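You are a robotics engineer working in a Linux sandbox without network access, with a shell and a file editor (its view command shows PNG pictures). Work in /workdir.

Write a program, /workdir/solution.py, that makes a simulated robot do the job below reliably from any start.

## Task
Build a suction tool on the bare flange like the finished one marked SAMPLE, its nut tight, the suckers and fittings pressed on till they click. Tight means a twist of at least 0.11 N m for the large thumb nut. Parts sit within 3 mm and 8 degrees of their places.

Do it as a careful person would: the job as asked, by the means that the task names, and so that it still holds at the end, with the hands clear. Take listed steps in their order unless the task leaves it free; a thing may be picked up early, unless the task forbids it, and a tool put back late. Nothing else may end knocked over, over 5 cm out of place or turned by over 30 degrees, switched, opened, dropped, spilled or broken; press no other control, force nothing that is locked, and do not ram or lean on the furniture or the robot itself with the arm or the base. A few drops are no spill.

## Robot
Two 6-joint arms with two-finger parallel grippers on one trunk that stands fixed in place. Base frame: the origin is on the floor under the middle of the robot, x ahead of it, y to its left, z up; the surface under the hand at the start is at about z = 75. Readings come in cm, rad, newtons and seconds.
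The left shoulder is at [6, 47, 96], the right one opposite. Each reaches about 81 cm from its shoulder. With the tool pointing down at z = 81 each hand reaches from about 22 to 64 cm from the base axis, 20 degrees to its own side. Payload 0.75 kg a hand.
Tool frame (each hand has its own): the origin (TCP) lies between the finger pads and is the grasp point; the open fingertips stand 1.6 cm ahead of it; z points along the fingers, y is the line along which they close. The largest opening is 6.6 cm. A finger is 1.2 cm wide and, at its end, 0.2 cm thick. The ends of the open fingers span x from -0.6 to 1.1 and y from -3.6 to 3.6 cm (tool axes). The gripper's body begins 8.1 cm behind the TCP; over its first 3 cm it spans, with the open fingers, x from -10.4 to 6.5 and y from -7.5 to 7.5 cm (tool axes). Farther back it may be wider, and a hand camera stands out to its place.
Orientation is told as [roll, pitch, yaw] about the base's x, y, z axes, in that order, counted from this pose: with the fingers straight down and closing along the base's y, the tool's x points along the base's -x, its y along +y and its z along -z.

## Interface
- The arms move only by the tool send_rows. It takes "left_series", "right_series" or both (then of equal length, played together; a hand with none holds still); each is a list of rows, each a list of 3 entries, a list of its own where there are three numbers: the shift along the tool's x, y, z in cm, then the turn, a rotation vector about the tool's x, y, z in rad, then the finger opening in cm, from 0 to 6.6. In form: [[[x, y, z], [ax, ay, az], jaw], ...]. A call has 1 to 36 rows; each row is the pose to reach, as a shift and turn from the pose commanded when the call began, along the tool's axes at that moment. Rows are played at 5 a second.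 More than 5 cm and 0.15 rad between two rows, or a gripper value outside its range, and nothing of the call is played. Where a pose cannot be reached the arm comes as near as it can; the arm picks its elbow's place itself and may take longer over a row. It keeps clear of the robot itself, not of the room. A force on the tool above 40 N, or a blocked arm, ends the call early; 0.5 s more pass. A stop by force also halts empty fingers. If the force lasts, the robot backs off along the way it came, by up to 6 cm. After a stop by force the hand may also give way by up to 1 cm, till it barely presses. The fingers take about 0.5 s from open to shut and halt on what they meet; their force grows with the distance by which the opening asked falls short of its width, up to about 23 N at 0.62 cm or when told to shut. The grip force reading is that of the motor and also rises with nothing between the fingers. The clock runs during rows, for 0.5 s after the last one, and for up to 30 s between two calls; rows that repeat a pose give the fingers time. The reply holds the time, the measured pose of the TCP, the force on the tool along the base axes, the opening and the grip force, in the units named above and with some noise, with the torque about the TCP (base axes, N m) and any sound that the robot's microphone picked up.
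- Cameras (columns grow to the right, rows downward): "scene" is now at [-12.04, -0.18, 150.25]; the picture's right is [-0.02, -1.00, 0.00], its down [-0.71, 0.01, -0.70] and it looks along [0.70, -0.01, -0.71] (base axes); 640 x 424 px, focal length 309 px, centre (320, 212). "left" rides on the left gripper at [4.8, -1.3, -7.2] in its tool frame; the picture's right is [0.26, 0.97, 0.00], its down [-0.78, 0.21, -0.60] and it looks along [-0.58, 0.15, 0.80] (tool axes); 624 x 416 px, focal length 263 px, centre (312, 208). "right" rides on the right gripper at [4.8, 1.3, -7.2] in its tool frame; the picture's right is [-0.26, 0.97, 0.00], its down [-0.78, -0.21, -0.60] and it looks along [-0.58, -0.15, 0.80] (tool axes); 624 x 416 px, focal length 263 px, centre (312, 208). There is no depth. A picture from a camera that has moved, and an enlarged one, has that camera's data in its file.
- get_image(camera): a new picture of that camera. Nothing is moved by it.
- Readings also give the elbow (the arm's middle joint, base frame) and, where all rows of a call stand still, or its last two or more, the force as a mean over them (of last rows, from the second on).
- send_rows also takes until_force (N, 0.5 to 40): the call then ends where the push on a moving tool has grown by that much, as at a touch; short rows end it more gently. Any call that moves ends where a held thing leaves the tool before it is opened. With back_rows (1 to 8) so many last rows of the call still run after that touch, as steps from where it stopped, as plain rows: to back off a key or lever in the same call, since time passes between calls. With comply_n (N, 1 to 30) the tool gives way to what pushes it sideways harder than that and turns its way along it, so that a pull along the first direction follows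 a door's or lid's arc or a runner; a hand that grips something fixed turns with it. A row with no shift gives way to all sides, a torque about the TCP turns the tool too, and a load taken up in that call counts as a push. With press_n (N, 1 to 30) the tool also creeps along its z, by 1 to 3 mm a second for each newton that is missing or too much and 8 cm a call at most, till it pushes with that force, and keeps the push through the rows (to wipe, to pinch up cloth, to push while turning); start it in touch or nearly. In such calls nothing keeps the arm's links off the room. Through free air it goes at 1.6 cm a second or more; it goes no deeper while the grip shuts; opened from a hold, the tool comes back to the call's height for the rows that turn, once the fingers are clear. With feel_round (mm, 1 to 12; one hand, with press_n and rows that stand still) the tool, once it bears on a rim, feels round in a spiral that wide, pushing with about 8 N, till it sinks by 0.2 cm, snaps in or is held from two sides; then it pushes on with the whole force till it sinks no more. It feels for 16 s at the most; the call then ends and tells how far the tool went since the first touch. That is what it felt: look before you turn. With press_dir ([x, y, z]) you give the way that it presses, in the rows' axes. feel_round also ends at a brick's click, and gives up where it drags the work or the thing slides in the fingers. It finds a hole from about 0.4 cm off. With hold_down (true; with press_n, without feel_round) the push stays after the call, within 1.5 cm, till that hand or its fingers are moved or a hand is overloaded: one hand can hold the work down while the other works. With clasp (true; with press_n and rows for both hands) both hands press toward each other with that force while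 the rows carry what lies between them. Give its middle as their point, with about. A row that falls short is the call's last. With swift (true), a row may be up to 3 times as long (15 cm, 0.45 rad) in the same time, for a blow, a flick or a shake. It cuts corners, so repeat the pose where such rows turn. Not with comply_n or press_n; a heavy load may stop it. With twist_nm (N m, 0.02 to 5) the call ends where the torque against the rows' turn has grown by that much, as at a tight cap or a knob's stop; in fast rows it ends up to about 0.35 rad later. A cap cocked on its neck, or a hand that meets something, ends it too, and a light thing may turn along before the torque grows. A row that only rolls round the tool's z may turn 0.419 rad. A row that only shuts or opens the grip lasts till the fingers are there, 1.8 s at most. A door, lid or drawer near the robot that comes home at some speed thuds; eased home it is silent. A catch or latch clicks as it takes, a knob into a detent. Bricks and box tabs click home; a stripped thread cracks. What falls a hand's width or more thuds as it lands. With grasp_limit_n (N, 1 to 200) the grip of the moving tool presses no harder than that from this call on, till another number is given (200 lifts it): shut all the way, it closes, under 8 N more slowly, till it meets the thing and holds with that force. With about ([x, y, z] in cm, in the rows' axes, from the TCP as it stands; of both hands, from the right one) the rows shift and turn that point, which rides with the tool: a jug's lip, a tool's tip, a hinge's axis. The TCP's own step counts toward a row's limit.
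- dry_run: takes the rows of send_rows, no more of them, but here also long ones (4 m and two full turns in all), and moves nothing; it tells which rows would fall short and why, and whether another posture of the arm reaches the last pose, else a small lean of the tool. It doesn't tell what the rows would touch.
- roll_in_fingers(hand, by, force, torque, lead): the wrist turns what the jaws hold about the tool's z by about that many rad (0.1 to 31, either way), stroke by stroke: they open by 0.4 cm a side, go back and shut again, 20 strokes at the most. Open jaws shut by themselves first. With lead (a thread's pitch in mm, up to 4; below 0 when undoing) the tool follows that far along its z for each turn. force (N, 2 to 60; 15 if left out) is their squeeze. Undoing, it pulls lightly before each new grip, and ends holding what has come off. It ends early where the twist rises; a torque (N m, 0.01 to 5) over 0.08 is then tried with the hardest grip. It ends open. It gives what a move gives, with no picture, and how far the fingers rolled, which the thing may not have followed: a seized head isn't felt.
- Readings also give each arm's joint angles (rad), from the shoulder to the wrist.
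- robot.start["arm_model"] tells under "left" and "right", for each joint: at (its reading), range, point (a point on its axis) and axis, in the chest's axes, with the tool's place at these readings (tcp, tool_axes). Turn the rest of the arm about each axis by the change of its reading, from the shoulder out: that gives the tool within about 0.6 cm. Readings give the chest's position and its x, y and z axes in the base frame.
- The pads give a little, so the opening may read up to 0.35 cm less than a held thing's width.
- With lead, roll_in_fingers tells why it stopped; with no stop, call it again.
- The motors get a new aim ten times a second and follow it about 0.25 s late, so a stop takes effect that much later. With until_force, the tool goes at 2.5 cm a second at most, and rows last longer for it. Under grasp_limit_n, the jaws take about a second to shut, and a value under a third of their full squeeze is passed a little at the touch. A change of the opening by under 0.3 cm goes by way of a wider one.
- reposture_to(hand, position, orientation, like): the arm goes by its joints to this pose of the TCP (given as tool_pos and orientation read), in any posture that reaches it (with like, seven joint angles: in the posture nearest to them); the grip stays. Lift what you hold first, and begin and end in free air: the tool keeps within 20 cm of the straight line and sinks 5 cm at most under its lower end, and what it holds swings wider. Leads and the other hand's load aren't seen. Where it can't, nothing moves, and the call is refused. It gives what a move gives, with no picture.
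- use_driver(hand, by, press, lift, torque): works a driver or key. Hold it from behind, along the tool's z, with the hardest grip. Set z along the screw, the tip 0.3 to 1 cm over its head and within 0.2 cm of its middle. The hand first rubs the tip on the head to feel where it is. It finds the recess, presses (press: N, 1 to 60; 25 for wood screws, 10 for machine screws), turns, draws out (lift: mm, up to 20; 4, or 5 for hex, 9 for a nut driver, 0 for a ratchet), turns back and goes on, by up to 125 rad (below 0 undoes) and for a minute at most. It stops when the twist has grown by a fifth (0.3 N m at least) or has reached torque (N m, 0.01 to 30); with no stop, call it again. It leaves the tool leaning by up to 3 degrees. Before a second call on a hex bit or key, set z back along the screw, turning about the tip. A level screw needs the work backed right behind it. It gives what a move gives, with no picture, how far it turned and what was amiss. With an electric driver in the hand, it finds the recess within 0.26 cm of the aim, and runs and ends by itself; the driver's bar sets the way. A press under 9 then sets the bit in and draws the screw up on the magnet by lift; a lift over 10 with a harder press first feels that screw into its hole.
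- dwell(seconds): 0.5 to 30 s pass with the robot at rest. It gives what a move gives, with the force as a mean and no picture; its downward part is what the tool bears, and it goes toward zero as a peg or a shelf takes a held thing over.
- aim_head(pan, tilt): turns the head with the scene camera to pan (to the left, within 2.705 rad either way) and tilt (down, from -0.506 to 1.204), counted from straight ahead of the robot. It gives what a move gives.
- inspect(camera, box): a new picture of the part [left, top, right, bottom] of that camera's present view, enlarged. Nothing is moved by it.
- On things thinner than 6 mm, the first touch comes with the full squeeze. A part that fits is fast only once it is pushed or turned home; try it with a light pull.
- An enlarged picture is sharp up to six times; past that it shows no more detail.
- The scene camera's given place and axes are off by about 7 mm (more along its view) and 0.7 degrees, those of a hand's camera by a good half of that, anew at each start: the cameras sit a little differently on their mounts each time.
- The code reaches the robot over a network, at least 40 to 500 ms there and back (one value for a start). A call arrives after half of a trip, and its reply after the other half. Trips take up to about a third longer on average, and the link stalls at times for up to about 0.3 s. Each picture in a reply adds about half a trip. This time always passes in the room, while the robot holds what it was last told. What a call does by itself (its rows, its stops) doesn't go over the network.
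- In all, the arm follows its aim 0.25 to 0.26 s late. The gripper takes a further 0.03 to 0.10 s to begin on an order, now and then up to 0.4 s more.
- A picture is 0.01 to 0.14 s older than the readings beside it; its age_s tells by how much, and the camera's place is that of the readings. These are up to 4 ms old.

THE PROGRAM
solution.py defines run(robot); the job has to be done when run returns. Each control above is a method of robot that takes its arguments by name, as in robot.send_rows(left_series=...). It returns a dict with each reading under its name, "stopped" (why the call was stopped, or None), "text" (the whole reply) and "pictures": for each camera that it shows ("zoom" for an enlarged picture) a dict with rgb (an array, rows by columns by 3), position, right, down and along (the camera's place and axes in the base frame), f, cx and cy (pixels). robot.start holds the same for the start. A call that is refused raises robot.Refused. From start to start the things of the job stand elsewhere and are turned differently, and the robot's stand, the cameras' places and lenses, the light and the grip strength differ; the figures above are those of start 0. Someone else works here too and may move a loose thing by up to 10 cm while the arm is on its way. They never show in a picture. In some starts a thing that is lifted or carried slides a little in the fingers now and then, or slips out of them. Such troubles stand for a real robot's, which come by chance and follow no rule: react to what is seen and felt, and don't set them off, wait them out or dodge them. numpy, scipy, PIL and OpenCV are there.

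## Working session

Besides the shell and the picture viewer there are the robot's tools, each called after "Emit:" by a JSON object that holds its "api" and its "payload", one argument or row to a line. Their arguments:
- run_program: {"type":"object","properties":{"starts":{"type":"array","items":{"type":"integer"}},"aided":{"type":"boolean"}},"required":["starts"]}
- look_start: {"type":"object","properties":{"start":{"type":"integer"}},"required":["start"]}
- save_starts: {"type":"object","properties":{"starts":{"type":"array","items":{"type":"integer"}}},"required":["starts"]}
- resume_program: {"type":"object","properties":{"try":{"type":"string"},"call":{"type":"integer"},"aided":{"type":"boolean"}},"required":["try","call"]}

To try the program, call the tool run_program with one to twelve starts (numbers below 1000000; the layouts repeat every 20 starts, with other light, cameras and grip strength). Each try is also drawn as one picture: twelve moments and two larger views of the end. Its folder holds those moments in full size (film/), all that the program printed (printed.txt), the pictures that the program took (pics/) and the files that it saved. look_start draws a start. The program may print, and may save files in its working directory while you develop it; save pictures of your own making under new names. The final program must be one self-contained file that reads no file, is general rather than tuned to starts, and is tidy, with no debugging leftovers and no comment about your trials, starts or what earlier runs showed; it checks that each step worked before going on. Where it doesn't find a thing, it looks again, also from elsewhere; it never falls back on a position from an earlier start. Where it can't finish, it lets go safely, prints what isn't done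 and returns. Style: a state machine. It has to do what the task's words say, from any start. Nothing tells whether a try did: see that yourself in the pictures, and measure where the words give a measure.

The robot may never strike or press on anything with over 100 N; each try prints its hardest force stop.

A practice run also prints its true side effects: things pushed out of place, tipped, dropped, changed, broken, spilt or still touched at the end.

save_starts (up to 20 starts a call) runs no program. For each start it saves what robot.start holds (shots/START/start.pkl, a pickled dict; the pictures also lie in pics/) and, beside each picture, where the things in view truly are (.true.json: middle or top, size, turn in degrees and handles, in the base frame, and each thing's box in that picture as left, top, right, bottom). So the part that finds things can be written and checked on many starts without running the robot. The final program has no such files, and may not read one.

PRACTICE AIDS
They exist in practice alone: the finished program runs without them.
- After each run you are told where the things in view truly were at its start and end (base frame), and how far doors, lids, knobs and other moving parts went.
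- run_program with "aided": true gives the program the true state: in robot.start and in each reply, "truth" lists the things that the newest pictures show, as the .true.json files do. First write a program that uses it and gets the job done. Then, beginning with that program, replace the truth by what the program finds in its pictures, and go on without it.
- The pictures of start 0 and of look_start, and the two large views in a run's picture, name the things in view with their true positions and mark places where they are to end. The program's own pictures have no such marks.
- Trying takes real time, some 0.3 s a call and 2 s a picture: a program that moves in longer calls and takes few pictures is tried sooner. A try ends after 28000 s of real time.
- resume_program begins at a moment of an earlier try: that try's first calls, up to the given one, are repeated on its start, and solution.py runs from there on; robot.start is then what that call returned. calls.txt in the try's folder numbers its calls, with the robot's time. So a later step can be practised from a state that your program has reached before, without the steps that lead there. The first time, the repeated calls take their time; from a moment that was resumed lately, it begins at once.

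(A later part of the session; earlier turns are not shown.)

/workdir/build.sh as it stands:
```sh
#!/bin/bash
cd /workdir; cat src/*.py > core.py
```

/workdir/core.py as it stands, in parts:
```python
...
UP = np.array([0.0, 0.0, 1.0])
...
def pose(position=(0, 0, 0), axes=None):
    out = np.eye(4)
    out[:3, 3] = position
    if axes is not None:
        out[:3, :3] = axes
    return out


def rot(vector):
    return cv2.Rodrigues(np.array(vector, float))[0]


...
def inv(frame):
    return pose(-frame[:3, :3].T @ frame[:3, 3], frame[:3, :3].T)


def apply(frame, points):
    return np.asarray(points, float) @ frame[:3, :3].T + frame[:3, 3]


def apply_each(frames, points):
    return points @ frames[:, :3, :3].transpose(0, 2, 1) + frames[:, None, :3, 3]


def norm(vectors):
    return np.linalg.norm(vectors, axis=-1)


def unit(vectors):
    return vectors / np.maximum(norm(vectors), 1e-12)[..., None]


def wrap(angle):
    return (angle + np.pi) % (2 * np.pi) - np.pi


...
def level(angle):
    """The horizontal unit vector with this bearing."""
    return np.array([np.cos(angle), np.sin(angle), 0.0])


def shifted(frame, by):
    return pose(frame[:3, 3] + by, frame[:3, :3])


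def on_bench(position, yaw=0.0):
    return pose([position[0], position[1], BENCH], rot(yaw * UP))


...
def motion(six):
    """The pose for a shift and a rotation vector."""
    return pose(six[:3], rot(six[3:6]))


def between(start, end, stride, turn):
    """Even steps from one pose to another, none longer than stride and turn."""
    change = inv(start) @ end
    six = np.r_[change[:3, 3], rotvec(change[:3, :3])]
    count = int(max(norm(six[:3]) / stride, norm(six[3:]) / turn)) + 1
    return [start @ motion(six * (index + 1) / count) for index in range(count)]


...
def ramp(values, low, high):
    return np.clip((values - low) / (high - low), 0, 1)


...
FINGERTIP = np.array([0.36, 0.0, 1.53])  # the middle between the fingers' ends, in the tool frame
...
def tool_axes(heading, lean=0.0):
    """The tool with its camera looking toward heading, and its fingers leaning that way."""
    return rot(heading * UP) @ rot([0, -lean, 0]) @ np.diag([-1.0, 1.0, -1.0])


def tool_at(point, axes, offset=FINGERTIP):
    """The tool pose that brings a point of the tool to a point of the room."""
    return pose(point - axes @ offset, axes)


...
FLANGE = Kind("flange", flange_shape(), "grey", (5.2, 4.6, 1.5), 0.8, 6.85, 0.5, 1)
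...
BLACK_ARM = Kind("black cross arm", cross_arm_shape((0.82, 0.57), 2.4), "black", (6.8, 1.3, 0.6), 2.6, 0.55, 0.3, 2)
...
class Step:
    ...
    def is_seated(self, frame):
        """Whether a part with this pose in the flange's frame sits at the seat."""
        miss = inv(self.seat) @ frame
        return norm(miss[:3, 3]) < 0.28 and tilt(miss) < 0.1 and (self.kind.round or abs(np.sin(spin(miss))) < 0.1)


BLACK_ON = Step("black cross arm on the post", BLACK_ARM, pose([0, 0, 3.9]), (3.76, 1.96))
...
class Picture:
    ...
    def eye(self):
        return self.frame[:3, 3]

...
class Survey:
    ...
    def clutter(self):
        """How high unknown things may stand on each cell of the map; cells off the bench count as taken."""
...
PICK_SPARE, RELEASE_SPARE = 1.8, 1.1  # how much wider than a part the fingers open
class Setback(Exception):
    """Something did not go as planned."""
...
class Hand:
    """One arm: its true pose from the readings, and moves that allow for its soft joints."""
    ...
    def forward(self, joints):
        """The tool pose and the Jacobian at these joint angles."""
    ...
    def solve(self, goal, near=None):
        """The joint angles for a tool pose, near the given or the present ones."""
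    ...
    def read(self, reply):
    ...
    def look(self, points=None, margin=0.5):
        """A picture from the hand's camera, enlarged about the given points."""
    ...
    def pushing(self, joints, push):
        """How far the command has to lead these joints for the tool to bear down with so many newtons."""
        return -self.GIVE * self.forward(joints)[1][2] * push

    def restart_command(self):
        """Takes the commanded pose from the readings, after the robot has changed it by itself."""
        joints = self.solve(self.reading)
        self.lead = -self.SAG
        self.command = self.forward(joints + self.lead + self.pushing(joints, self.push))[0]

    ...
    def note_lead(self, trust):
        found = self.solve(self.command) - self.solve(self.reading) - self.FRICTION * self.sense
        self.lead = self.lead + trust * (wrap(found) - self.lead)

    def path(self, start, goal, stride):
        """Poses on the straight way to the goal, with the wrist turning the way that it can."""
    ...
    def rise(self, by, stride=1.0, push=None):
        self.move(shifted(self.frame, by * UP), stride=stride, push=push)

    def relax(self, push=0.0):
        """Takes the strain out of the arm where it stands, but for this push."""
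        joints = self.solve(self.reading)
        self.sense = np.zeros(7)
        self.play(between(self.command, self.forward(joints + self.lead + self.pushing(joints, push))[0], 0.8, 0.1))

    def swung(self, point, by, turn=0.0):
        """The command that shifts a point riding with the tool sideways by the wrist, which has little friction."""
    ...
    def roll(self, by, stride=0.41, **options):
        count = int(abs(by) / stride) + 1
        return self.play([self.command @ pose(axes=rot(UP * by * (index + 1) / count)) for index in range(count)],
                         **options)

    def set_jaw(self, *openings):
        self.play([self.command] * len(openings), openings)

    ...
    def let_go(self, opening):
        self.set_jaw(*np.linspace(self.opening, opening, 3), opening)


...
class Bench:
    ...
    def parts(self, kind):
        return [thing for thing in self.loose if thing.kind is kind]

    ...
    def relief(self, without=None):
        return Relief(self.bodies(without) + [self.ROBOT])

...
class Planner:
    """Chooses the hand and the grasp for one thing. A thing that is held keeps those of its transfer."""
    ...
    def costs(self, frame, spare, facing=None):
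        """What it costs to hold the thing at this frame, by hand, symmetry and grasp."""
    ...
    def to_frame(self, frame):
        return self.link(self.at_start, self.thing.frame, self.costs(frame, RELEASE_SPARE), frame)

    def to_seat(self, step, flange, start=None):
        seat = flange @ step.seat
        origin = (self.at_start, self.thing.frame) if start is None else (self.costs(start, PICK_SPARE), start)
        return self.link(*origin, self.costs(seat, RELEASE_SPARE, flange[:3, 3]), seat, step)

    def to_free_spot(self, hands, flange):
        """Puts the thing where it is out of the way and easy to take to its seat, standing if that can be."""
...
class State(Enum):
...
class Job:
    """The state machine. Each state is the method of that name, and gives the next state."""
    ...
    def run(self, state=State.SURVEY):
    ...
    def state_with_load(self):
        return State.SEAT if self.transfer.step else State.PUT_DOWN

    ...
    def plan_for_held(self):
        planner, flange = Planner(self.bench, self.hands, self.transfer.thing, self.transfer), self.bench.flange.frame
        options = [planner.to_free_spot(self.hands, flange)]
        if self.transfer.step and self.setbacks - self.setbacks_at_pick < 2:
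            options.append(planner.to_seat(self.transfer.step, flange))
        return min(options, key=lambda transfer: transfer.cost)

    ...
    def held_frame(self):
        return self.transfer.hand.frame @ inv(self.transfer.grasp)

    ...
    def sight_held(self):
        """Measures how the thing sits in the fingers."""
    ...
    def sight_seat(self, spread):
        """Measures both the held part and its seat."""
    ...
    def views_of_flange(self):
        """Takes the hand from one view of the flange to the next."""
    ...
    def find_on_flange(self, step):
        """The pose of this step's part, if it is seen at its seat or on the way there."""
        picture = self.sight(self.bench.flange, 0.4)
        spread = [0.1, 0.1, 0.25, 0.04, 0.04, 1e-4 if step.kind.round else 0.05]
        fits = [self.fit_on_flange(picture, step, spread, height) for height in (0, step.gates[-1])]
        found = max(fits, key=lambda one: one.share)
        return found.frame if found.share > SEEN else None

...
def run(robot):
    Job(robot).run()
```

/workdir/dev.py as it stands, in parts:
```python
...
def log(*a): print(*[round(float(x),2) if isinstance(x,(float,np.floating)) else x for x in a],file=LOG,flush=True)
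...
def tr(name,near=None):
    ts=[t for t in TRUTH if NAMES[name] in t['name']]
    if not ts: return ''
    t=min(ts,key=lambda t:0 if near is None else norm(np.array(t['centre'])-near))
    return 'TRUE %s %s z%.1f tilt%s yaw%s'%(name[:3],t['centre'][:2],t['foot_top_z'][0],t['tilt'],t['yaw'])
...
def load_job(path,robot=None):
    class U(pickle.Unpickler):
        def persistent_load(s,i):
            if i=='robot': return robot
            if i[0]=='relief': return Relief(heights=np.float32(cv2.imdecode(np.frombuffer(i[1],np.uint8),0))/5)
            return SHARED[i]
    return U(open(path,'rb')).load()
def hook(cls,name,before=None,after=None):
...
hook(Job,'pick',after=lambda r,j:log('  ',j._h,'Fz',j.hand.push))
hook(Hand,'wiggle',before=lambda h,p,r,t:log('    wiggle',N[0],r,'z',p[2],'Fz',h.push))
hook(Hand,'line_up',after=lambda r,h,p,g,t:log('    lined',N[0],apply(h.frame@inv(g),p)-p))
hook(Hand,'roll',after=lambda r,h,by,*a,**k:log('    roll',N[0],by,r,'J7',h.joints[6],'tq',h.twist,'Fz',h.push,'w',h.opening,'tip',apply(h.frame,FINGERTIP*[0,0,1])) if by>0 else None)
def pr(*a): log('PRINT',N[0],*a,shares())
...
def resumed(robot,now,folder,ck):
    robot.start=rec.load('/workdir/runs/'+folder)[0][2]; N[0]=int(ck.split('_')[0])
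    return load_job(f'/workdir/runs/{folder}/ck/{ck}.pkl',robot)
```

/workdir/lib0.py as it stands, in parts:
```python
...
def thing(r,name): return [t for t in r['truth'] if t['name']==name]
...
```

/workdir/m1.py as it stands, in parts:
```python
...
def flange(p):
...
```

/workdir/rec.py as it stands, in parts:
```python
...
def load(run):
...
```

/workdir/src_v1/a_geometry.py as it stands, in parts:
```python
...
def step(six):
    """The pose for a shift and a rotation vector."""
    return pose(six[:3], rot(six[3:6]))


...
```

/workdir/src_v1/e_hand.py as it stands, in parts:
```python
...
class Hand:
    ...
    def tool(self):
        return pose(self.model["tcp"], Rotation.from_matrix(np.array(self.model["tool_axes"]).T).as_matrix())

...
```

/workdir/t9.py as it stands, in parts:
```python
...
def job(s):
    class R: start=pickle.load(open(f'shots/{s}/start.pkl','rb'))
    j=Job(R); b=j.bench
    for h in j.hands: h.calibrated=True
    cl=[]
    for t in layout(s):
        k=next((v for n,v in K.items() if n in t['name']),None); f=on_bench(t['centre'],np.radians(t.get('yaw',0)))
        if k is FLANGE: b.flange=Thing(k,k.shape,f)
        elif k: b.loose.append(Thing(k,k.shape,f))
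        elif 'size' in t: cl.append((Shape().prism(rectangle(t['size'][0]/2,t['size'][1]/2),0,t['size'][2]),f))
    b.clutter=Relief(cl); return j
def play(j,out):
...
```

```bash
cd /workdir && cat > t10.py <<'E'
from rec import *
from core import *
import re
np.set_printoptions(precision=1,suppress=True,linewidth=200)
def series(run,side,upto=420):
    L=load(run); S=L[0][2]
    class R: start=S
    h=Hand(R,side); cmd=h.command; out=[]
    for i,(n,kw,r) in enumerate(L[:upto]):
        if n!='send_rows' or side+'_series' not in kw: continue
        rows=kw[side+'_series']; cs=[cmd@motion(np.r_[row[0],row[1]]) for row in rows]; cmd=cs[-1]; h.read(r)
        if r['stopped'] or 'out of reach' in r['text']: h.restart_command(); cmd=h.command; continue
        q=h.solve(h.reading); c=h.solve(cmd); out.append((i,len(rows),q,c,h.reading[:3,3],h.push))
    return out
if __name__=='__main__':
  o=series('runs/012_start12','right',150)
  for a,b in zip(o,o[1:]):
    print(b[0],b[1],'dq',((b[2]-a[2])*1000)[[0,1,3,4,5]],'lag',((b[3]-b[2])*1000)[[0,1,3,4,5]],b[4],b[5])
E
python3 t10.py | head -48
```

```text
24 21 dq [  729.7  1303.2 -1304.1    -0.8    34. ] lag [  5.1  23.6 -60.5   3.2   8.9] [40.3 -1.5 88.1] -0.3
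27 13 dq [ -16.8   53.1  -60.2    8.  -130.5] lag [ -4.3  22.4 -61.2   2.9   6.8] [43.1  0.7 87. ] -1.0
30 14 dq [  -0.9 -573.  1079.2   13.6 -843.3] lag [ -0.4  -8.4  -9.1  -2.1 -25.6] [37.5 -6.3 87.8] -1.6
32 14 dq [    1.2   561.3 -1032.6   -16.2   802.5] lag [  7.5  25.5 -66.4  -0.4  11.5] [43.   0.7 86.3] -0.3
34 13 dq [  4.4  30.  -69.5   4.8 137.4] lag [  7.5  19.1 -56.2  -1.2  10.7] [41.8 -0.3 86.5] 1.7
36 20 dq [ -717.4 -1351.9  1325.9    -8.6    25.7] lag [  1.1  -6.6  16.3   5.  -24.8] [ 30.9 -42.1 105.8] 2.5
56 20 dq [ 788.5 1068.4 -606.6   11.3 -413.9] lag [  6.4  15.4 -35.9   2.7  -7.1] [33.6 -5.  81.4] 1.4
58 3 dq [ -0.1  38.5 -12.1  -2.  -48.4] lag [  5.9  14.6 -34.8  -1.6 -12.9] [34.1 -4.4 79.8] 1.8
60 4 dq [ -0.   24.4   8.7   1.5 -49.2] lag [  4.9  18.1 -27.9  -5.8  -3.3] [34.2 -4.2 78.3] 2.9
61 3 dq [ 0.1 12.4  2.2 -8.3 -7.7] lag [  3.2  19.  -30.    0.6  -2.3] [34.3 -4.4 77.6] 2.1
62 6 dq [ 0.3  2.6  0.3 -4.7 -0.9] lag [  2.8  16.4 -30.3   5.3  -1.4] [34.3 -4.5 77.5] 6.4
63 4 dq [  0.  -22.7  -9.4  -1.   47.1] lag [  3.5 -16.1 -31.7  -0.2 -11.6] [34.2 -4.6 78.9] -4.2
65 8 dq [  64.2  102.5 -294.1   12.3  186.9] lag [  3.9  18.3 -49.3   1.4   2.5] [33.3  0.8 81.5] 1.1
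68 3 dq [ -0.   27.6   9.2  -2.3 -41.2] lag [  2.2  15.6 -27.2  -1.4  -6.7] [33.4  0.9 79.7] 1.8
71 2 dq [ 0.7  0.1  5.9 -1.4 -4.2] lag [  1.5  15.5 -33.2  -2.6   0.9] [33.3  0.8 79.5] 1.9
72 2 dq [-0.4 -0.4  4.8  1.  -2.5] lag [  1.9  15.9 -37.9  -7.3   4.1] [33.3  0.7 79.4] 1.0
73 2 dq [  0.3   1.   -1.3 -10.6   2.9] lag [  1.7  14.9 -36.6  -0.4  -1.3] [33.4  0.6 79.4] 1.6
74 5 dq [  0.3   5.1   4.7   0.5 -20.1] lag [  1.4  23.8 -37.2  -3.1   2.7] [33.5  0.7 79. ] 4.9
75 17 dq [ 1.  10.7 -0.6 -4.5  4.2] lag [  0.4  13.1 -36.6   1.4  -1.5] [33.4  0.5 78.4] 0.9
78 2 dq [ 0.2  0.4  4.4 -0.  -6.9] lag [  0.9  25.5 -34.3  -2.    0.9] [33.4  0.5 78.3] 10.1
79 2 dq [-0.4  0.9 -2.2  1.   3. ] lag [ -1.    2.3 -39.8  -3.5  -2.2] [33.4  0.5 78.3] -1.1
80 4 dq [ 0.4  0.  -1.5 -5.3 -3.9] lag [ -1.4   2.3 -38.3   1.8   1.7] [33.5  0.6 78.3] -1.0
81 5 dq [  0.3 -38.1 -27.2  -3.9  68.4] lag [ -1.6 -17.  -37.    1.9  -4.1] [33.6  0.6 81.2] -4.3
82 10 dq [-223.7 -325.5  529.6   16.9 -351.5] lag [  1.5 -10.9 -13.4   1.4 -16.2] [ 39.3 -10.7  83.6] -2.9
84 4 dq [  7.   48.4  49.1  -2.7 -94.3] lag [  9.2  17.5 -23.2   0.9  -6. ] [ 38.7 -11.   80.1] 3.3
86 4 dq [ -0.2  39.3  -1.7   2.2 -23.7] lag [  9.2  16.2 -33.1  -2.3  -9.4] [ 38.6 -11.1  78.3] 3.1
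87 3 dq [  0.7   9.8  -4.4  -3.8 -20.3] lag [  8.4  18.  -34.5  -0.8  -4.7] [ 38.9 -10.8  78. ] 2.3
88 6 dq [ 1.   3.7 -4.4 -4.7  9.1] lag [  7.4  14.3 -30.2   3.9 -13.8] [ 38.8 -10.8  77.9] 3.1
89 4 dq [  0.2 -35.5  -6.1   0.3  43.6] lag [  8.4  -7.4 -36.   -1.   -6.1] [ 38.8 -10.9  79.7] -4.1
91 13 dq [  82.2  324.5 -703.    72.3  460.7] lag [  4.5  15.4 -47.5   6.8  -2.4] [40.  -0.5 81.7] -0.1
94 3 dq [  0.6  33.5  -9.5  -1.2 -25.5] lag [  3.5  14.1 -46.6   3.   -4.5] [40.2 -0.2 80. ] 1.1
97 5 dq [ -0.3   5.    9.3   2.1 -32. ] lag [  2.9  24.2 -43.    3.7   6.9] [40.4 -0.  79.5] 5.3
98 17 dq [ 0.5  2.5 -5.2  1.1 10.7] lag [  2.4  21.8 -37.9   2.6  -3.7] [40.3 -0.1 79.5] 5.5
99 4 dq [ 0.1 -1.4  3.6 -0.8 -5.7] lag [  0.8  27.6 -37.7   2.3   2.6] [40.3 -0.  79.5] 10.4
100 17 dq [-1.2  8.2  9.5 -3.9 -2.2] lag [  2.   19.3 -47.2   6.2   4.7] [40.2 -0.4 78.7] 2.2
103 2 dq [ 0.1  2.4 -4.8  0.   5.2] lag [ -2.    2.3 -40.    3.8  -5. ] [40.2 -0.4 78.7] -1.9
104 4 dq [ -0.5  -2.1   8.6   0.9 -11.3] lag [ -1.5   4.4 -48.7   2.9   6.3] [40.2 -0.4 78.6] -1.6
105 5 dq [  0.2 -45.1  -8.2   1.1  52.6] lag [ -0.3  -6.9 -58.9   1.    7.7] [40.1 -0.5 81.4] -4.3
106 20 dq [ -733.5 -1306.7  1055.    -57.3   268.2] lag [  8.9  -2.7  -1.3   0.7 -25.2] [ 30.9 -42.2 105.9] -4.1
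```

```bash
cd /workdir && cat > t11.py <<'E'
from rec import *
from core import *
np.set_printoptions(precision=1,suppress=True,linewidth=200)
def series(run,side,upto=420):
    L=load(run); S=L[0][2]
    class R: start=S
    h=Hand(R,side); cmd=h.reading.copy(); out=[]; qp=h.solve(h.reading); c0=cmd
    for i,(n,kw,r) in enumerate(L[:upto]):
        if n!='send_rows' or side+'_series' not in kw: continue
        if r['stopped'] or 'out of reach' in r['text']: break
        rows=kw[side+'_series']; cs=[cmd@motion(np.r_[row[0],row[1]]) for row in rows]; cmd=cs[-1]; h.read(r)
        q=h.solve(h.reading); free=rows[-1][2]>0 and rows[0][2]>0 and r[side+'_grasp_force']<2 and h.reading[2,3]>77.5 or len(rows)>7 and len(rows)!=17 and h.reading[2,3]>81
        cs=cs[-8:]; C=[h.solve(c) for c in cs]
        # sensitivity of the commanded joints to a world twist about the first pose
        A=[]
        for c,qq in zip(cs,C):
            J=h.forward(qq)[1]; d=c[:3,3]-c0[:3,3]; M=np.eye(6); M[:3,3:]=np.cross(np.eye(3),d).T
            A.append(np.linalg.pinv(J)@M)
        out.append(dict(i=i,qp=qp,q=q,C=np.array(C),A=np.array(A),free=free,J=h.forward(q)[1],n=len(rows),p=h.reading[:3,3])); qp=q
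    return out,h
idx=[0,1,3,4,5,6]
def res(x,o,cart=True):
    sag=np.insert(x[6:12],2,0); f=np.insert(abs(x[12:18]),2,0); R=[]
    for d in o:
        if not d['free']: continue
        q=d['qp']
        for c in d['C']+d['A']@x[:6]+sag: q=np.clip(q,c-f,c+f)
        e=wrap(d['q']-q); R.append((d['J']@e)*[1,1,1,20,20,20] if cart else e)
    return np.array(R)
for run in('runs/012_start12','runs/012_start6','runs/012_start0'):
  for side in('left','right'):
    o,h=series(run,side,350 if 'start0' in run else 200)
    x0=np.r_[np.zeros(12),Hand.FRICTION[idx]]
    s=least_squares(lambda x:np.r_[res(x,o).ravel(),.1*(x-x0)/([.5]*3+[.03]*9+[.01]*6)],x0,x_scale=[.3]*3+[.01]*15,loss='soft_l1',f_scale=.15); x=s.x; r=res(x,o)
    print(run[-7:],side,len(r),'X',x[:3]*10,x[3:6]*1e3,'sag',x[6:12]*1e3,'f',abs(x[12:])*1e3,'res mm',r.std(0)*10)
E
python3 t11.py
```

```text
start12 left 38 X [-1.5  1.7  4.6] [-11.6 -13.9   4.5] sag [ 1.7 24.9 -7.   6.9  7.7 -5.7] f [ 4.5 12.5  9.8  0.5  4.9  5.2] res mm [0.9 0.7 2.2 1.  1.1 0.5]
start12 right 22 X [-1.3 -0.7  7.3] [  8.3 -10.4 -10.3] sag [  0.6  24.3   0.1   6.   -3.2 -10.2] f [ 4.3 13.1  9.3  1.   2.   4.6] res mm [0.7 0.9 0.9 0.8 1.2 0.5]
_start6 left 30 X [-1.9  1.2  8.5] [ -8.1 -18.7   6.8] sag [-1.7 24.4 -0.2  4.6 -1.1 -6.9] f [ 3.  10.4  7.5  0.1  1.5  5.7] res mm [0.9 0.9 1.  0.7 1.  0.7]
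_start6 right 34 X [-0.8 -0.8  8.9] [15.9 -9.1 -5.8] sag [-0.1 23.   0.9  2.4 -0.3 -6.8] f [ 2.9 11.2 10.4  1.5  3.6  4.7] res mm [1.1 0.9 1.2 0.6 0.9 0.7]
_start0 left 39 X [-1.   0.8  5.7] [ -4.9 -18.    5.5] sag [ -1.1  26.9  -8.5  11.5   7.8 -10.2] f [ 3.6 12.9  8.6  1.3  2.9  5.3] res mm [0.9 0.9 1.9 0.8 0.9 0.6]
_start0 right 11 X [-1.6 -1.5  7.1] [  6.6 -21.8  -2.6] sag [ 1.9 27.  -5.7 14.   5.6 -5.9] f [ 4.1 10.7  5.1  1.3  0.5  6.6] res mm [0.7 1.  1.3 0.9 1.1 0.7]
```

```bash
cd /workdir && cat > t12.py <<'E'
exec(open('t11.py').read().split("idx=[")[0])
idx=[0,1,3,4,5,6]
def levers(h,q):
    frame,axes,points=h.chest,[],[]
    for axis,point,turn in zip(unit(np.array(h.model["axis"])),h.model["point"],q-h.model["at"]):
        axes.append(frame[:3,:3]@axis); points.append(apply(frame,point)); t=rot(axis*turn); frame=frame@pose(point-t@point,t)
    frame=frame@h.tool; axes=np.array(axes); points=np.array(points)
    lev=lambda p:-np.cross(axes,p-points)[:,2]
    e,w,t,c=lev(points[3]),lev(points[5]),lev(frame[:3,3]),lev(apply(frame,[10,0,0]))
    B=np.zeros((7,8)); B[1,0]=e[1]; B[1,1]=w[3]; B[3,2]=w[3]; B[1,3]=B[3,3]=t[1]-w[1]; B[4:,4]=t[4:]; B[4:,5]=(c-t)[4:]; B[1,6]=30; B[3,7]=30
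    return B/30
D=[]
for run in('runs/012_start12','runs/012_start6','runs/012_start0'):
  for side in('left','right'):
    o,h=series(run,side,350 if 'start0' in run else 200); o=[d for d in o if d['free']]
    for d in o: d['B']=np.array([levers(h,c) for c in d['C']])
    S=load(run)[0][2]; h.read(S); D.append((o,h,S,side))
def res(X,k,f,o):
    R=[]; f=np.insert(abs(f),2,0)
    for d in o:
        q=d['qp']
        for c in d['C']+d['A']@X+d['B']@k: q=np.clip(q,c-f,c+f)
        R.append((d['J']@wrap(d['q']-q))*[1,1,1,20,20,20])
    return np.array(R)
x0=np.r_[np.zeros(8),.004,.012,.008,.001,.002,.005,np.zeros(36)]
sc=np.r_[[.02]*8,[.01]*6,([.5]*3+[.03]*3)*6]
s=least_squares(lambda x:np.concatenate([res(x[14+6*i:20+6*i],x[:8],x[8:14],d[0]).ravel() for i,d in enumerate(D)]+[.05*(x-x0)/sc]),x0,x_scale=sc,loss='soft_l1',f_scale=.15,max_nfev=25); x=s.x
print('k',x[:8]*1e3,'f',x[8:14]*1e3)
for i,(o,h,S,side) in enumerate(D):
    X=x[14+6*i:20+6*i]; r=res(X,x[:8],x[8:14],o); q=h.solve(h.reading)
    print(side,'cmd0',(h.reading[:3,3]+X[:3])*10,(S[side+'_orientation']+X[3:])*1e3,'pred',h.forward(q-levers(h,q)@x[:8])[0][:3,3]*10,'res',np.median(abs(r),0)*14.8,r.mean(0)*10)
E
python3 t12.py
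```

```text
k [21.4  5.   5.4  1.  11.1 -0.8 -0.1  4.1] f [ 3.7 13.3  7.5  0.6  1.6  4.9]
left cmd0 [ 261.6  123.9 1097.6] [ 1.2  0.8 -4.1] pred [ 262.   124.  1098.4] res [0.5 0.5 1.1 0.7 0.6 0.4] [ 0.1  0.1 -0.3  0.2  0.3 -0.1]
right cmd0 [ 263.2 -120.7 1077.1] [ 1.5 -2.   2.8] pred [ 263.3 -119.7 1077.3] res [0.9 0.9 0.6 0.5 0.5 0.4] [ 0.1  0.2 -0.  -0.   0.1 -0.1]
left cmd0 [ 365.4  202.9 1044.1] [-2.2  3.3 -1.1] pred [ 365.5  202.7 1045. ] res [0.8 0.8 0.7 0.6 0.6 0.7] [ 0.  -0.1  0.  -0.  -0.  -0.1]
right cmd0 [ 279.4  -72.7 1055.1] [-0.9  0.8  4.8] pred [ 279.3  -72.7 1056.1] res [1.1 0.7 1.3 0.6 0.5 0.7] [-0.1 -0.1 -0.1  0.  -0.1  0.1]
left cmd0 [ 323.   145.4 1005.5] [ 3.1  1.3 -2.5] pred [ 322.9  145.1 1006.5] res [0.9 0.7 1.2 0.5 0.6 0.6] [-0.1 -0.  -0.2 -0.   0.1  0. ]
right cmd0 [ 323.3 -141.2 1066.7] [ 4.  -2.4  7.5] pred [ 324.1 -141.2 1066.9] res [0.6 0.4 0.9 0.5 0.3 0.7] [ 0.   0.  -0.2 -0.   0.1 -0.1]
```

```bash
cd /workdir && grep -n "stock\|PRINT\|origin" runs/012_start12/dev.txt | head -6 | cut -c1-330;  grep -n "stock\|PRINT\|origin\|onflange" runs/012_start6/dev.txt | head -12 | cut -c1-330; cat > t13.py <<'E'
import os,sys,glob; os.chdir('/tmp'); sys.path.insert(0,'/workdir')
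from dev import *
f=sorted(glob.glob('/workdir/runs/012_start12/ck/*_plan.pkl'),key=lambda x:int(os.path.basename(x).split('_')[0]))[8]
j=load_job(f); b=j.bench; print(f,b.sample[:3,3],b.parts(BLACK_ARM)[0].position)
p=Planner(b,j.hands,b.parts(BLACK_ARM)[0]); print(p.at_start[0]); print(p.costs(b.flange.frame@BLACK_ON.seat,1.1)[0])
im=np.dstack([b.clutter.layers[...,0].clip(0)*13+(b.clutter.layers[...,0]>0)*0,p.relief.layers[...,0].clip(0)*20,(b.clutter.layers[...,0]>0)*100])
cv2.imwrite('/workdir/v/a.png',np.uint8(im))
E
python3 t13.py; ls runs/012_start12/pics | head -20 | tr '\n' ' '; du -sh runs; df -h . | tail -1
```

```text
2:  stock True [('flang', [44.1, 2.7]), ('black', [48.2, 18.9]), ('white', [32.4, -25.7]), ('red c', [27.2, 11.0]), ('sucke', [26.7, 6.0]), ('sucke', [30.6, -14.3]), ('sucke', [37.3, -15.7]), ('sucke', [36.3, 20.4]), ('hose ', [34.0, -4.6]), ('silen', [38.5, -10.9]), ('thumb', [28.0, -1.7])]
9:  origin [-0.05  0.44  0.  ] TRUE fla [44.2, 2.7] z75.0 tilt0 yaw-8.0
16:  origin [-0.21  0.15  0.  ] TRUE fla [44.2, 2.7] z75.0 tilt0 yaw-8.0
74:PRINT 143 PLAN: no hand can move the black cross arm 
77:  stock True [('flang', [36.9, 2.9]), ('black', [48.2, 18.9]), ('white', [32.4, -25.8]), ('sucke', [30.6, -14.3]), ('sucke', [36.3, 20.4]), ('sucke', [37.3, -15.7]), ('sucke', [26.8, 6.0]), ('thumb', [28.0, -1.7])]
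78:PRINT 154 PLAN: no hand can move the black cross arm 
2:  stock True [('flang', [29.8, 0.5]), ('black', [35.9, 23.6]), ('white', [34.7, -20.5]), ('red c', [46.3, 15.2]), ('sucke', [47.1, 0.6]), ('sucke', [41.9, 3.6]), ('sucke', [43.3, 23.9]), ('sucke', [26.7, 14.9]), ('hose ', [32.9, -9.0]), ('silen', [44.8, -25.0]), ('thumb', [38.5, -8.5])]
9:  origin [ 1.66 -2.3   0.  ] TRUE fla [28.6, 2.7] z75.0 tilt0 yaw7.0
16:  origin [ 2.64 -2.95  0.  ] TRUE fla [28.6, 2.7] z75.0 tilt0 yaw7.0
64:  onflange red collar 0.00/0 0.15/168 None None
66:  onflange red collar 0.00/0 0.11/173 None None
68:  onflange red collar 0.00/0 0.10/173 None None
70:  stock True [('flang', [29.9, 0.4]), ('black', [35.9, 23.6]), ('white', [34.7, -20.6]), ('sucke', [47.1, 0.6]), ('sucke', [41.9, 3.6]), ('sucke', [43.3, 23.9]), ('sucke', [26.7, 14.9]), ('thumb', [38.5, -8.5])]
72:  stock True [('flang', [29.9, 0.4]), ('black', [35.9, 23.6]), ('white', [34.7, -20.6]), ('sucke', [47.1, 0.6]), ('sucke', [41.9, 3.6]), ('sucke', [43.3, 23.9]), ('sucke', [26.7, 14.9]), ('thumb', [38.5, -8.5])]
73:  stock True [('flang', [29.9, 0.4]), ('black', [35.9, 23.6]), ('white', [34.7, -20.6]), ('sucke', [47.1, 0.6]), ('sucke', [41.9, 3.6]), ('sucke', [43.3, 23.9]), ('sucke', [26.7, 14.9]), ('thumb', [38.5, -8.5])]
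74:  stock True [('flang', [29.9, 0.4]), ('black', [35.9, 23.6]), ('white', [34.7, -20.6]), ('sucke', [47.1, 0.6]), ('sucke', [41.9, 3.6]), ('sucke', [43.3, 23.9]), ('sucke', [26.7, 14.9]), ('thumb', [38.5, -8.5])]
75:  stock True [('flang', [29.9, 0.4]), ('black', [35.9, 23.6]), ('white', [34.7, -20.6]), ('sucke', [47.1, 0.6]), ('sucke', [41.9, 3.6]), ('sucke', [43.3, 23.9]), ('sucke', [26.7, 14.9]), ('thumb', [38.5, -8.5])]
76:  stock True [('flang', [29.9, 0.4]), ('black', [35.9, 23.6]), ('white', [34.7, -20.6]), ('sucke', [47.1, 0.6]), ('sucke', [41.9, 3.6]), ('sucke', [43.3, 23.9]), ('sucke', [26.7, 14.9]), ('thumb', [38.5, -8.5])]
/workdir/runs/012_start12/ck/164_plan.pkl [58.51 18.75 74.99] [48.21 18.96 74.99]
[[inf inf inf inf inf inf inf inf]
 [inf inf inf inf inf inf inf inf]]
[[  inf  5.81  1.87  1.54  4.13  5.25  8.14 10.83]
 [ 7.29  4.79  1.88  1.83  4.56  6.53   inf   inf]]
000_left.json 000_left.png 000_right.json 000_right.png 000_scene.json 000_scene.png 005_scene.json 005_scene.png 006_zoom.json 006_zoom.png 007_zoom.json 007_zoom.png 008_zoom.json 008_zoom.png 009_zoom.json 009_zoom.png 010_zoom.json 010_zoom.png 011_zoom.json 011_zoom.png 1.1G	runs
/dev/vda        252G  2.5G   79G   4% /
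```

```bash
cd /workdir && python3 -c "
import cv2,numpy as np
a=cv2.imread('v/a.png'); b=cv2.imread('runs/012_start12/pics/009_zoom.png'); print(a.shape,b.shape)
cv2.imwrite('v/a.png',np.hstack([cv2.resize(a,(690,b.shape[0])),b]))"
```

```text
(320, 520, 3) (424, 640, 3)
```

View /workdir/v/a.png

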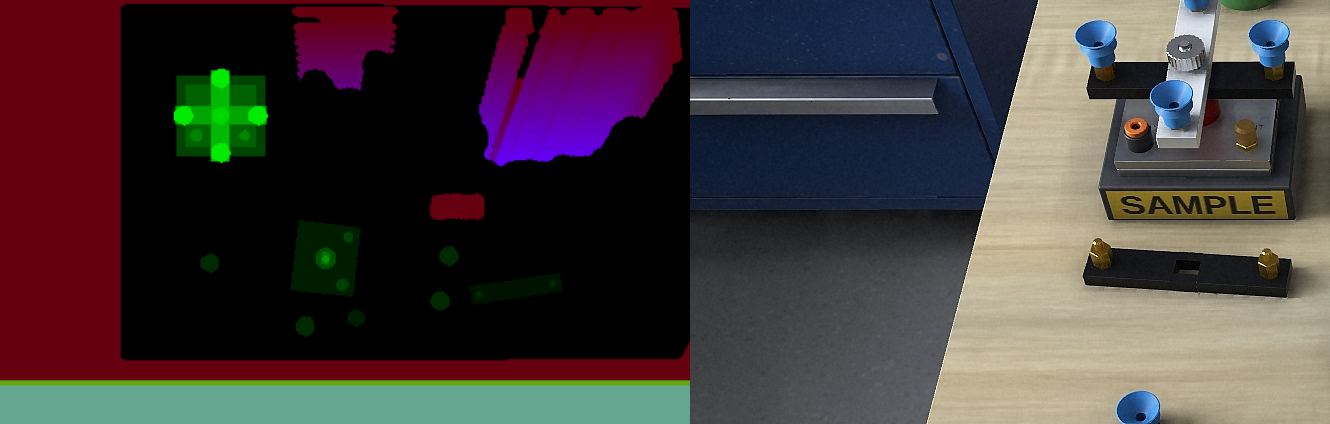

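```bash
cd /workdir && rm -rf runs/012_start0/pics/{[4-9]??,????}_* && cat > ed.py <<'E'
def sub(name,*pairs):
    import glob
    p=glob.glob(f'/workdir/src/{name}_*.py')[0]; s=open(p).read()
    for a,b in zip(pairs[::2],pairs[1::2]):
        if isinstance(a,tuple):
            i=s.index(a[0]); j=s.index(a[1],i+len(a[0])); s=s[:i]+b+s[j:]
        else:
            assert a in s,a; s=s.replace(a,b)
    open(p,'w').write(s)
E
python3 - <<'E'
from ed import sub
sub('b','''        return np.array([tool_at(self.grip * UP, tool_axes(heading, lean), pad)
                         for heading in headings for lean in leans])''','''        alongs = (0, 2, -2, 4, -4) if self.turns == 2 else [0]
        return np.array([tool_at(np.array([along, 0, self.grip]), tool_axes(heading, lean), pad)
                         for heading in headings for lean in leans for along in alongs])''',
'1.8, 1.4, 0.4, 24','1.8, 1.65, 0.4, 24',
'''    rests: tuple = ()   # the rotations from upright in which it lies still
''','''    rests: tuple = ()   # the rotations from upright in which it lies still
    weight: float = 0.0
''','0.8, 6.85, 0.5, 1)','0.8, 6.85, 0.5, 1, weight=4.3)','(6.16, 4.36)','(4.36,)')
sub('d','range(2, 20)','range(2, 14)')
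sub('e','''    FRICTION = np.array([0.004, 0.012, 0, 0.006, 0.0015, 0.001, 0.003])  # how far a moving joint trails
    SAG = np.array([0, 0.004, 0, -0.002, 0, 0.022, 0])
''','''    FRICTION = np.array([3.7, 13, 0, 7.5, 0.8, 1.6, 4.9]) / 1000         # how far a moving joint trails
''',
"        self.lead = -self.SAG      # how far the command lies ahead of each joint, friction aside\n",
"        self.bias = np.zeros(7)    # how far each joint trails beyond what is known\n        self.load = 0.0\n",
('    def pushing(','    def play('),'''    def lead(self, joints, push=0.0):
        """How far the command has to lie ahead of these joints to bear the arm's weight and to push down."""
        lever = -self.forward(joints)[1][2]
        upper, fore = lever[1] - lever[3], lever[3] - lever[5]
        sag = np.r_[0, 0.71 * upper + 0.17 * fore, 0, 0.32 * fore, 0.37 * lever[4:]] / 1000
        return self.bias - sag + self.FRICTION * self.sense + self.GIVE * lever * (push - self.load)

    def restart_command(self):
        """Takes the commanded pose from the readings, after the robot has changed it by itself."""
        joints = self.solve(self.reading)
        self.sense, self.bias = np.zeros(7), np.zeros(7)
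        self.command = self.forward(joints + self.lead(joints, self.push + self.load))[0]

''',
('        first = joints = self.solve(self.reading)','    def path('),'''        joints, commands = self.solve(self.reading), [self.command]
        for goal in goals:
            before, joints = joints, self.solve(goal, joints) - self.zero
            self.sense = np.clip(self.sense + (joints - before) / 0.004, -1, 1)
            commands += between(commands[-1], self.forward(joints + self.lead(joints, push or 0))[0], 4.9, 0.148)
        if self.play(commands[1:] + commands[-1:] * rest) and push is None:
            self.note_bias()

    def note_bias(self):
        joints = self.solve(self.reading)
        self.bias = self.bias + 0.3 * wrap(self.solve(self.command) - joints - self.lead(joints))

''',
'def follow(self, goals, pushes=None, rest=1)','def follow(self, goals, push=None, rest=1)','with these pushes','with this push',
'self.forward(joints + self.lead + self.pushing(joints, push))[0], 0.8','self.forward(joints + self.lead(joints, push))[0], 0.8',
'self.note_lead(0.6)','self.note_bias()',
('    def wiggle(','    def set_jaw('),'''    def wiggle(self, point, target, radius, turn):
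        """Leads a point round a small circle twice while drawing it toward the target, and rocks the tool by turn."""
        pull = (2.5 * (target - point)).clip(-0.4, 0.4)
        self.play([self.swung(point, pull + radius * level(angle), turn * np.sin(1.5 * angle))
                   for angle in np.arange(16) * np.pi / 4] + [self.command])

    def roll_to(self, angle, stride=0.41, **options):
        """Rolls the tool about its z to this angle from the middle of the wrist's range."""
        by = angle - self.rolled
        turns = np.linspace(0, by, int(abs(by) / stride) + 2)[1:]
        return self.play([self.command @ pose(axes=rot(turn * UP)) for turn in turns], **options)

''',
'''    def toward(self''','''    @property
    def rolled(self):
        return self.joints[6] * np.sign(self.tool[:3, 2] @ self.model["axis"][6])

    def toward(self''',
'''            raise Setback(f"the fingers have missed the {kind.name}")
''','''            raise Setback(f"the fingers have missed the {kind.name}")
        self.load, self.heard = kind.weight, ""
''',
'''    def let_go(self, opening):
''','''    def let_go(self, opening):
        self.load = 0.0
        self.relax()
''')
sub('f','''            costs += 0.1 * tools[..., :2, 0] @ (facing - frame[:3, 3])[:2]
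''','''            off_middle = norm(apply_each(self.grasps, FINGERTIP[None])[:, 0, :2])
            costs += 0.1 * tools[..., :2, 0] @ (facing - frame[:3, 3])[:2] + 20 * ramp(off_middle, 0.7, 4)
''')
sub('g','''        self.holding, self.setbacks_at_pick, hand.heard = True, self.setbacks, ""
        hand.rise(1.8, stride=0.6)
        self.sight_held()
        return self.state_with_load()
''','''        self.holding, self.picked_at, self.setbacks_at_pick = True, thing.frame, self.setbacks
        hand.rise(1.8, stride=0.6)
        self.sight_held()
        return State.PLAN
''',
'''        return self.state_with_load() if self.holding else State.PICK
''','''        if not self.holding:
            return State.PICK
        return State.SEAT if transfer.step else State.PUT_DOWN
''',
('    def state_with_load','    def nearest_hand'),'',
'        self.holding = False\n        self.setbacks = 0','        self.holding = False\n        self.picked_at = None\n        self.setbacks = 0',
('    def plan_for_held','    # moving'),'''    def plan_for_held(self):
        """Goes on with the grasp as it has turned out; after trouble, puts the thing down for a new grasp."""
        transfer, flange = self.transfer, self.bench.flange.frame
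        planner, troubles = Planner(self.bench, self.hands, transfer.thing, transfer), self.setbacks - self.setbacks_at_pick
        onward = planner.to_seat(transfer.step, flange) if transfer.step else planner.to_frame(transfer.end)
        if np.isfinite(onward.cost) and troubles < (2 if transfer.step else 1):
            return onward
        if transfer.thing.kind is FLANGE:
            return planner.to_frame(self.picked_at)
        return planner.to_free_spot(self.hands, flange)

''',
('        step, thing = self.transfer.step, self.transfer.thing\n        if "snap"','        self.bench.done.append'),'''        step, thing = self.transfer.step, self.transfer.thing
        self.bench.loose.remove(thing)
        if "snap" not in self.hand.heard:
            frames = (self.find_on_flange(step) for _ in self.views_of_flange())
            thing.frame = next((frame for frame in frames if frame is not None), None)
            if thing.frame is None:
                return State.SURVEY
            if step.clicks or not step.is_seated(inv(self.bench.flange.frame) @ thing.frame):
                self.bench.loose.append(thing)
                self.setbacks += 1
                return State.PLAN
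''',
'''            hand.relax()
            hand.let_go(opening)''','''            hand.let_go(opening)''',
'hand.roll(-hand.ROLL - hand.joints[6])','hand.roll_to(-hand.ROLL)',
'hand.roll(hand.ROLL - hand.joints[6], ','hand.roll_to(hand.ROLL, ',
'''        hand.relax()
        if not self.holding and hand.jaw == 0:
            hand.let_go(hand.opening + RELEASE_SPARE)
        hand.rise(2, stride=0.5)
''','''        if not self.holding and hand.jaw == 0:
            hand.let_go(hand.opening + RELEASE_SPARE)
        hand.rise(2, stride=0.5)
        if self.holding and self.transfer.thing.kind is FLANGE:
            return State.PLAN
''',
('        down = shifted(hand.frame','    def push_home'),'''        hand.rise(gate - 0.45 - self.height, stride=0.25, push=0)
        for push, radius in ((1.5, 0.2), (2.5, 0.35), (3.5, 0.5)):
            if self.height > gate - 0.25:
                hand.rise(-0.05, push=push)
            if self.height > gate - 0.25:
                self.wiggle(radius)
        if self.height < gate - 0.2:
            self.sight_seat(0.15)
        return self.height < gate - 0.2

    def wiggle(self, radius):
        turn = 0 if self.transfer.thing.kind.round else 0.15 * radius
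        self.hand.wiggle(self.held_frame[:3, 3], self.transfer.end[:3, 3], radius, turn)

''',
'hand.wiggle(self.held_frame[:3, 3], 0.2, 0 if step.kind.round else 0.03)','self.wiggle(0.2)',
'''        self.hand.relax()
        thing.frame = self.held_frame''','''        thing.frame = self.held_frame''',
'(3, 7, 11, 15, 20, 24)','(3, 7, 11, 15, 20)',
'pivot, fits = self.held_frame @ pose(thing.kind.grip * UP), []','pivot, fits = pose(apply(hand.frame, FINGERTIP - 0.4 * UP), thing.frame[:3, :3]), []')
E
./build.sh
python3 - <<'E'
s=open('/workdir/dev.py').read()
s=s.replace("lambda h,p,r,t:log('    wiggle',N[0],r,'z',p[2],","lambda h,p,g,r,t:log('    wiggle',N[0],r,p-g,").replace("hook(Hand,'roll',","hook(Hand,'roll_to',").replace("'J7',h.joints[6]","'J7',h.rolled").replace("if by>0 else None","if h.jaw==0 else None")
open('/workdir/dev.py','w').write(s)
s=open('/workdir/t9.py').read()
s=s.replace("        if k is FLANGE:","        if 'holder' in t['name']: b.sample=on_bench(f[:3,3]+[14.3,36.1,0],-np.pi/2)\n        if k is FLANGE:")
open('/workdir/t9.py','w').write(s)
E
python3 t9.py | cut -c1-170
cat > resume.py <<'E'
from dev import *
import dev
def go(robot,now):
    j=resumed(robot,now,'012_start0','348_tighten')
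    for h in j.hands:
        h.load=0.; h.read(now) if 'left_tool_pos' in now else None; h.restart_command()
    class Done(Exception): pass
    def turn_nut(self,gap):
        h=self.hand; h.relax(push=4)
        if gap>.2: h.roll_to(h.ROLL,twist_nm=.1); return False
        if h.roll_to(h.ROLL,.05,twist_nm=.05): return False
        log(LAST['stopped'])
        def show():
            tq=np.mean([robot.dwell(seconds=.5)[h.side+'_wrist_torque'][2] for _ in range(2)]); h.look(); h.set_jaw(0)
            log('   tq',tq,'lag',(h.solve(h.command)-h.solve(h.reading))[6]*10,tr('thumb nut'),tr('flange'))
        show()
        for push in(4,10,18,26):
            h.relax(push=push); log('push',push)
            for k in range(7):
                h.play([h.command@pose(axes=rot(.02*UP))]); log(' J7',h.rolled,'Fz',h.push,h.opening,h.twist); show()
        raise Done
    Job.turn_nut=turn_nut
    try: j.run(State.TIGHTEN)
    except Done: pass
E
sed -n 347,351p runs/012_start0/calls.txt | cut -c1-150
```

```text
0 2s [45.8  4.5] Lwhi->[28. 19.] 6/0 Lfla->[37.  4.] 0/8 Rhos 3/15 Rsil 0/0 Rred 1/8 Lbla 2/0 Lwhi 2/0 Rthu 1/15 Lsuc 1/8 Rsuc 0/8 Lsuc -0/0 Rsuc -0/0 INSPECT
1 2s [38.6 -0.3] Rhos -0/0 Rsil 1/8 Lred 1/8 Lbla 27/15 Rwhi->[ 50. -16.] 9/0 Rwhi 2/0 Rthu 1/8 Lsuc 1/15 Rsuc 0/8 Rsuc -0/0 Lsuc -0/0 INSPECT
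2 1s [43.   8.6] Lhos 2/15 Lsil 0/0 Lred 0/0 Lbla 2/0 Lwhi 2/0 Lfla->[36.  0.] 0/8 Rthu 1/8 Lsuc 1/8 Rsuc -0/0 Rsuc -0/0 Lsuc -0/0 INSPECT
3 2s [45.9 -9.7] Rfla->[43. -6.] 0/0 Rhos 0/0 Rsil 1/8 Rred 0/0 Lbla->[27. -1.] 8/0 Rbla 2/0 Rwhi 2/0 Rthu 2/8 Rsuc 3/23 Lsuc 2/23 Lsuc 1/15 Rsuc -0/0 INSPECT
4 0s [41.3  5.1] Lhos 0/8 SEARCH
5 0s [45.  1.] Lfla->[37.  1.] 1/15 Rhos 0/8 SEARCH
6 1s [28.6  2.7] Rhos -0/0 Rsil 0/0 Lred 0/0 Lbla 2/0 Rwhi 2/0 Rthu 0/0 Lsuc 0/8 Lsuc 0/0 Lsuc 0/0 Lsuc -0/0 INSPECT
7 1s [36.7  2.4] Rhos 0/8 Lsil 0/8 Lred 0/0 Lbla 2/0 Rwhi 3/0 Rthu 1/8 Lsuc 2/15 Rsuc 1/8 Lsuc -0/0 Rsuc -0/0 INSPECT
8 2s [44.5  0.3] Rfla->[44. -6.] 1/15 Lhos 1/8 Rsil 3/15 Lred 2/23 Lbla->[45. 10.] 29/0 Rbla 23/30 Rwhi 3/0 Rthu 1/8 Lsuc 2/23 Rsuc 1/8 Lsuc 1/15 Rsuc -0/0 INSPECT
9 2s [35.1  9.3] Lhos 1/8 Rsil 3/23 Lred 1/8 Lbla 5/8 Rwhi->[ 27. -10.] 11/0 Lwhi 5/8 Lthu 1/8 Lsuc 1/0 Lsuc 0/0 Lsuc 0/0 Lsuc -0/0 INSPECT
10 2s [46.1  6.5] Lhos 5/23 Rsil 1/15 Lred 1/8 Lbla 2/8 Rwhi->[30. -3.] 8/0 Lfla->[40. -3.] 1/15 Rwhi 2/0 Rthu 1/8 Rsuc 1/8 Lsuc 0/8 Lsuc 0/8 Rsuc -0/0 INSPECT
11 1s [28.9  4.8] Rhos 2/8 Rsil 0/8 Lred 1/0 Lbla 2/0 Rwhi 6/8 Rthu 1/8 Rsuc 0/8 Lsuc 0/0 Lsuc 0/8 Rsuc -0/0 INSPECT
12 2s [44.2  2.7] Lfla->[37.  3.] 0/8 Rhos -0/0 Rsil 0/8 Lred 0/0 Lbla 22/8 Rwhi 3/0 Lthu 0/0 Lsuc 0/8 Rsuc 0/8 Lsuc -0/0 Rsuc -0/0 INSPECT
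13 0s [48.7 -8.2] Rfla->[33. 12.] 2/23 Lhos 0/8 SEARCH
14 1s [34.8 15.4] Lfla->[28. -1.] 0/0 Rhos 0/8 Rsil -0/0 Lred 0/0 Lbla 2/0 Lwhi 8/15 Rthu 1/8 Rsuc 1/8 Lsuc 0/0 Lsuc -0/0 Lsuc -0/0 INSPECT
15 1s [56.5  3.2] Lfla->[32. -5.] 3/30 Rhos 1/8 Lsil 1/15 Lred 1/8 Lbla 2/8 Rwhi 2/0 Rthu 1/15 Lsuc 0/8 Rsuc 0/0 Rsuc 0/0 Lsuc -0/0 INSPECT
16 1s [50.8  0.7] Lfla->[30.  4.] 2/23 Rhos 2/8 Rsil 1/8 Lred 0/0 Lbla 2/0 Rwhi 2/0 Rthu 1/8 Rsuc 7/45 Rsuc 1/8 Lsuc 0/8 Rsuc -0/0 INSPECT
17 1s [41.7  0.3] Lfla->[36.  0.] 0/8 Rhos -0/0 Rsil 0/8 Lred 1/0 Lbla 2/0 Rwhi 3/0 Lthu 1/0 Lsuc 0/8 Rsuc 0/8 Rsuc -0/0 Lsuc -0/0 INSPECT
18 1s [45.9 -4.6] Rfla->[39. -2.] 0/8 Rhos 1/8 Rsil 0/8 Rred 1/0 Lbla 3/8 Rwhi 2/0 Rthu 1/8 Lsuc 1/8 Rsuc 1/8 Lsuc -0/0 Rsuc -0/0 INSPECT
19 2s [42.4  9.9] Lfla->[41.  4.] 0/0 Lhos 1/8 Lsil 0/8 Lred 0/0 Lbla 2/0 Lwhi 9/15 Rthu 2/15 Lsuc 1/8 Rsuc 0/8 Lsuc -0/0 Lsuc -0/0 INSPECT
347 515.5 s send_rows
348 515.6 s inspect
349 521.1 s send_rows
350 525.9 s send_rows
351 526.1 s inspect
```

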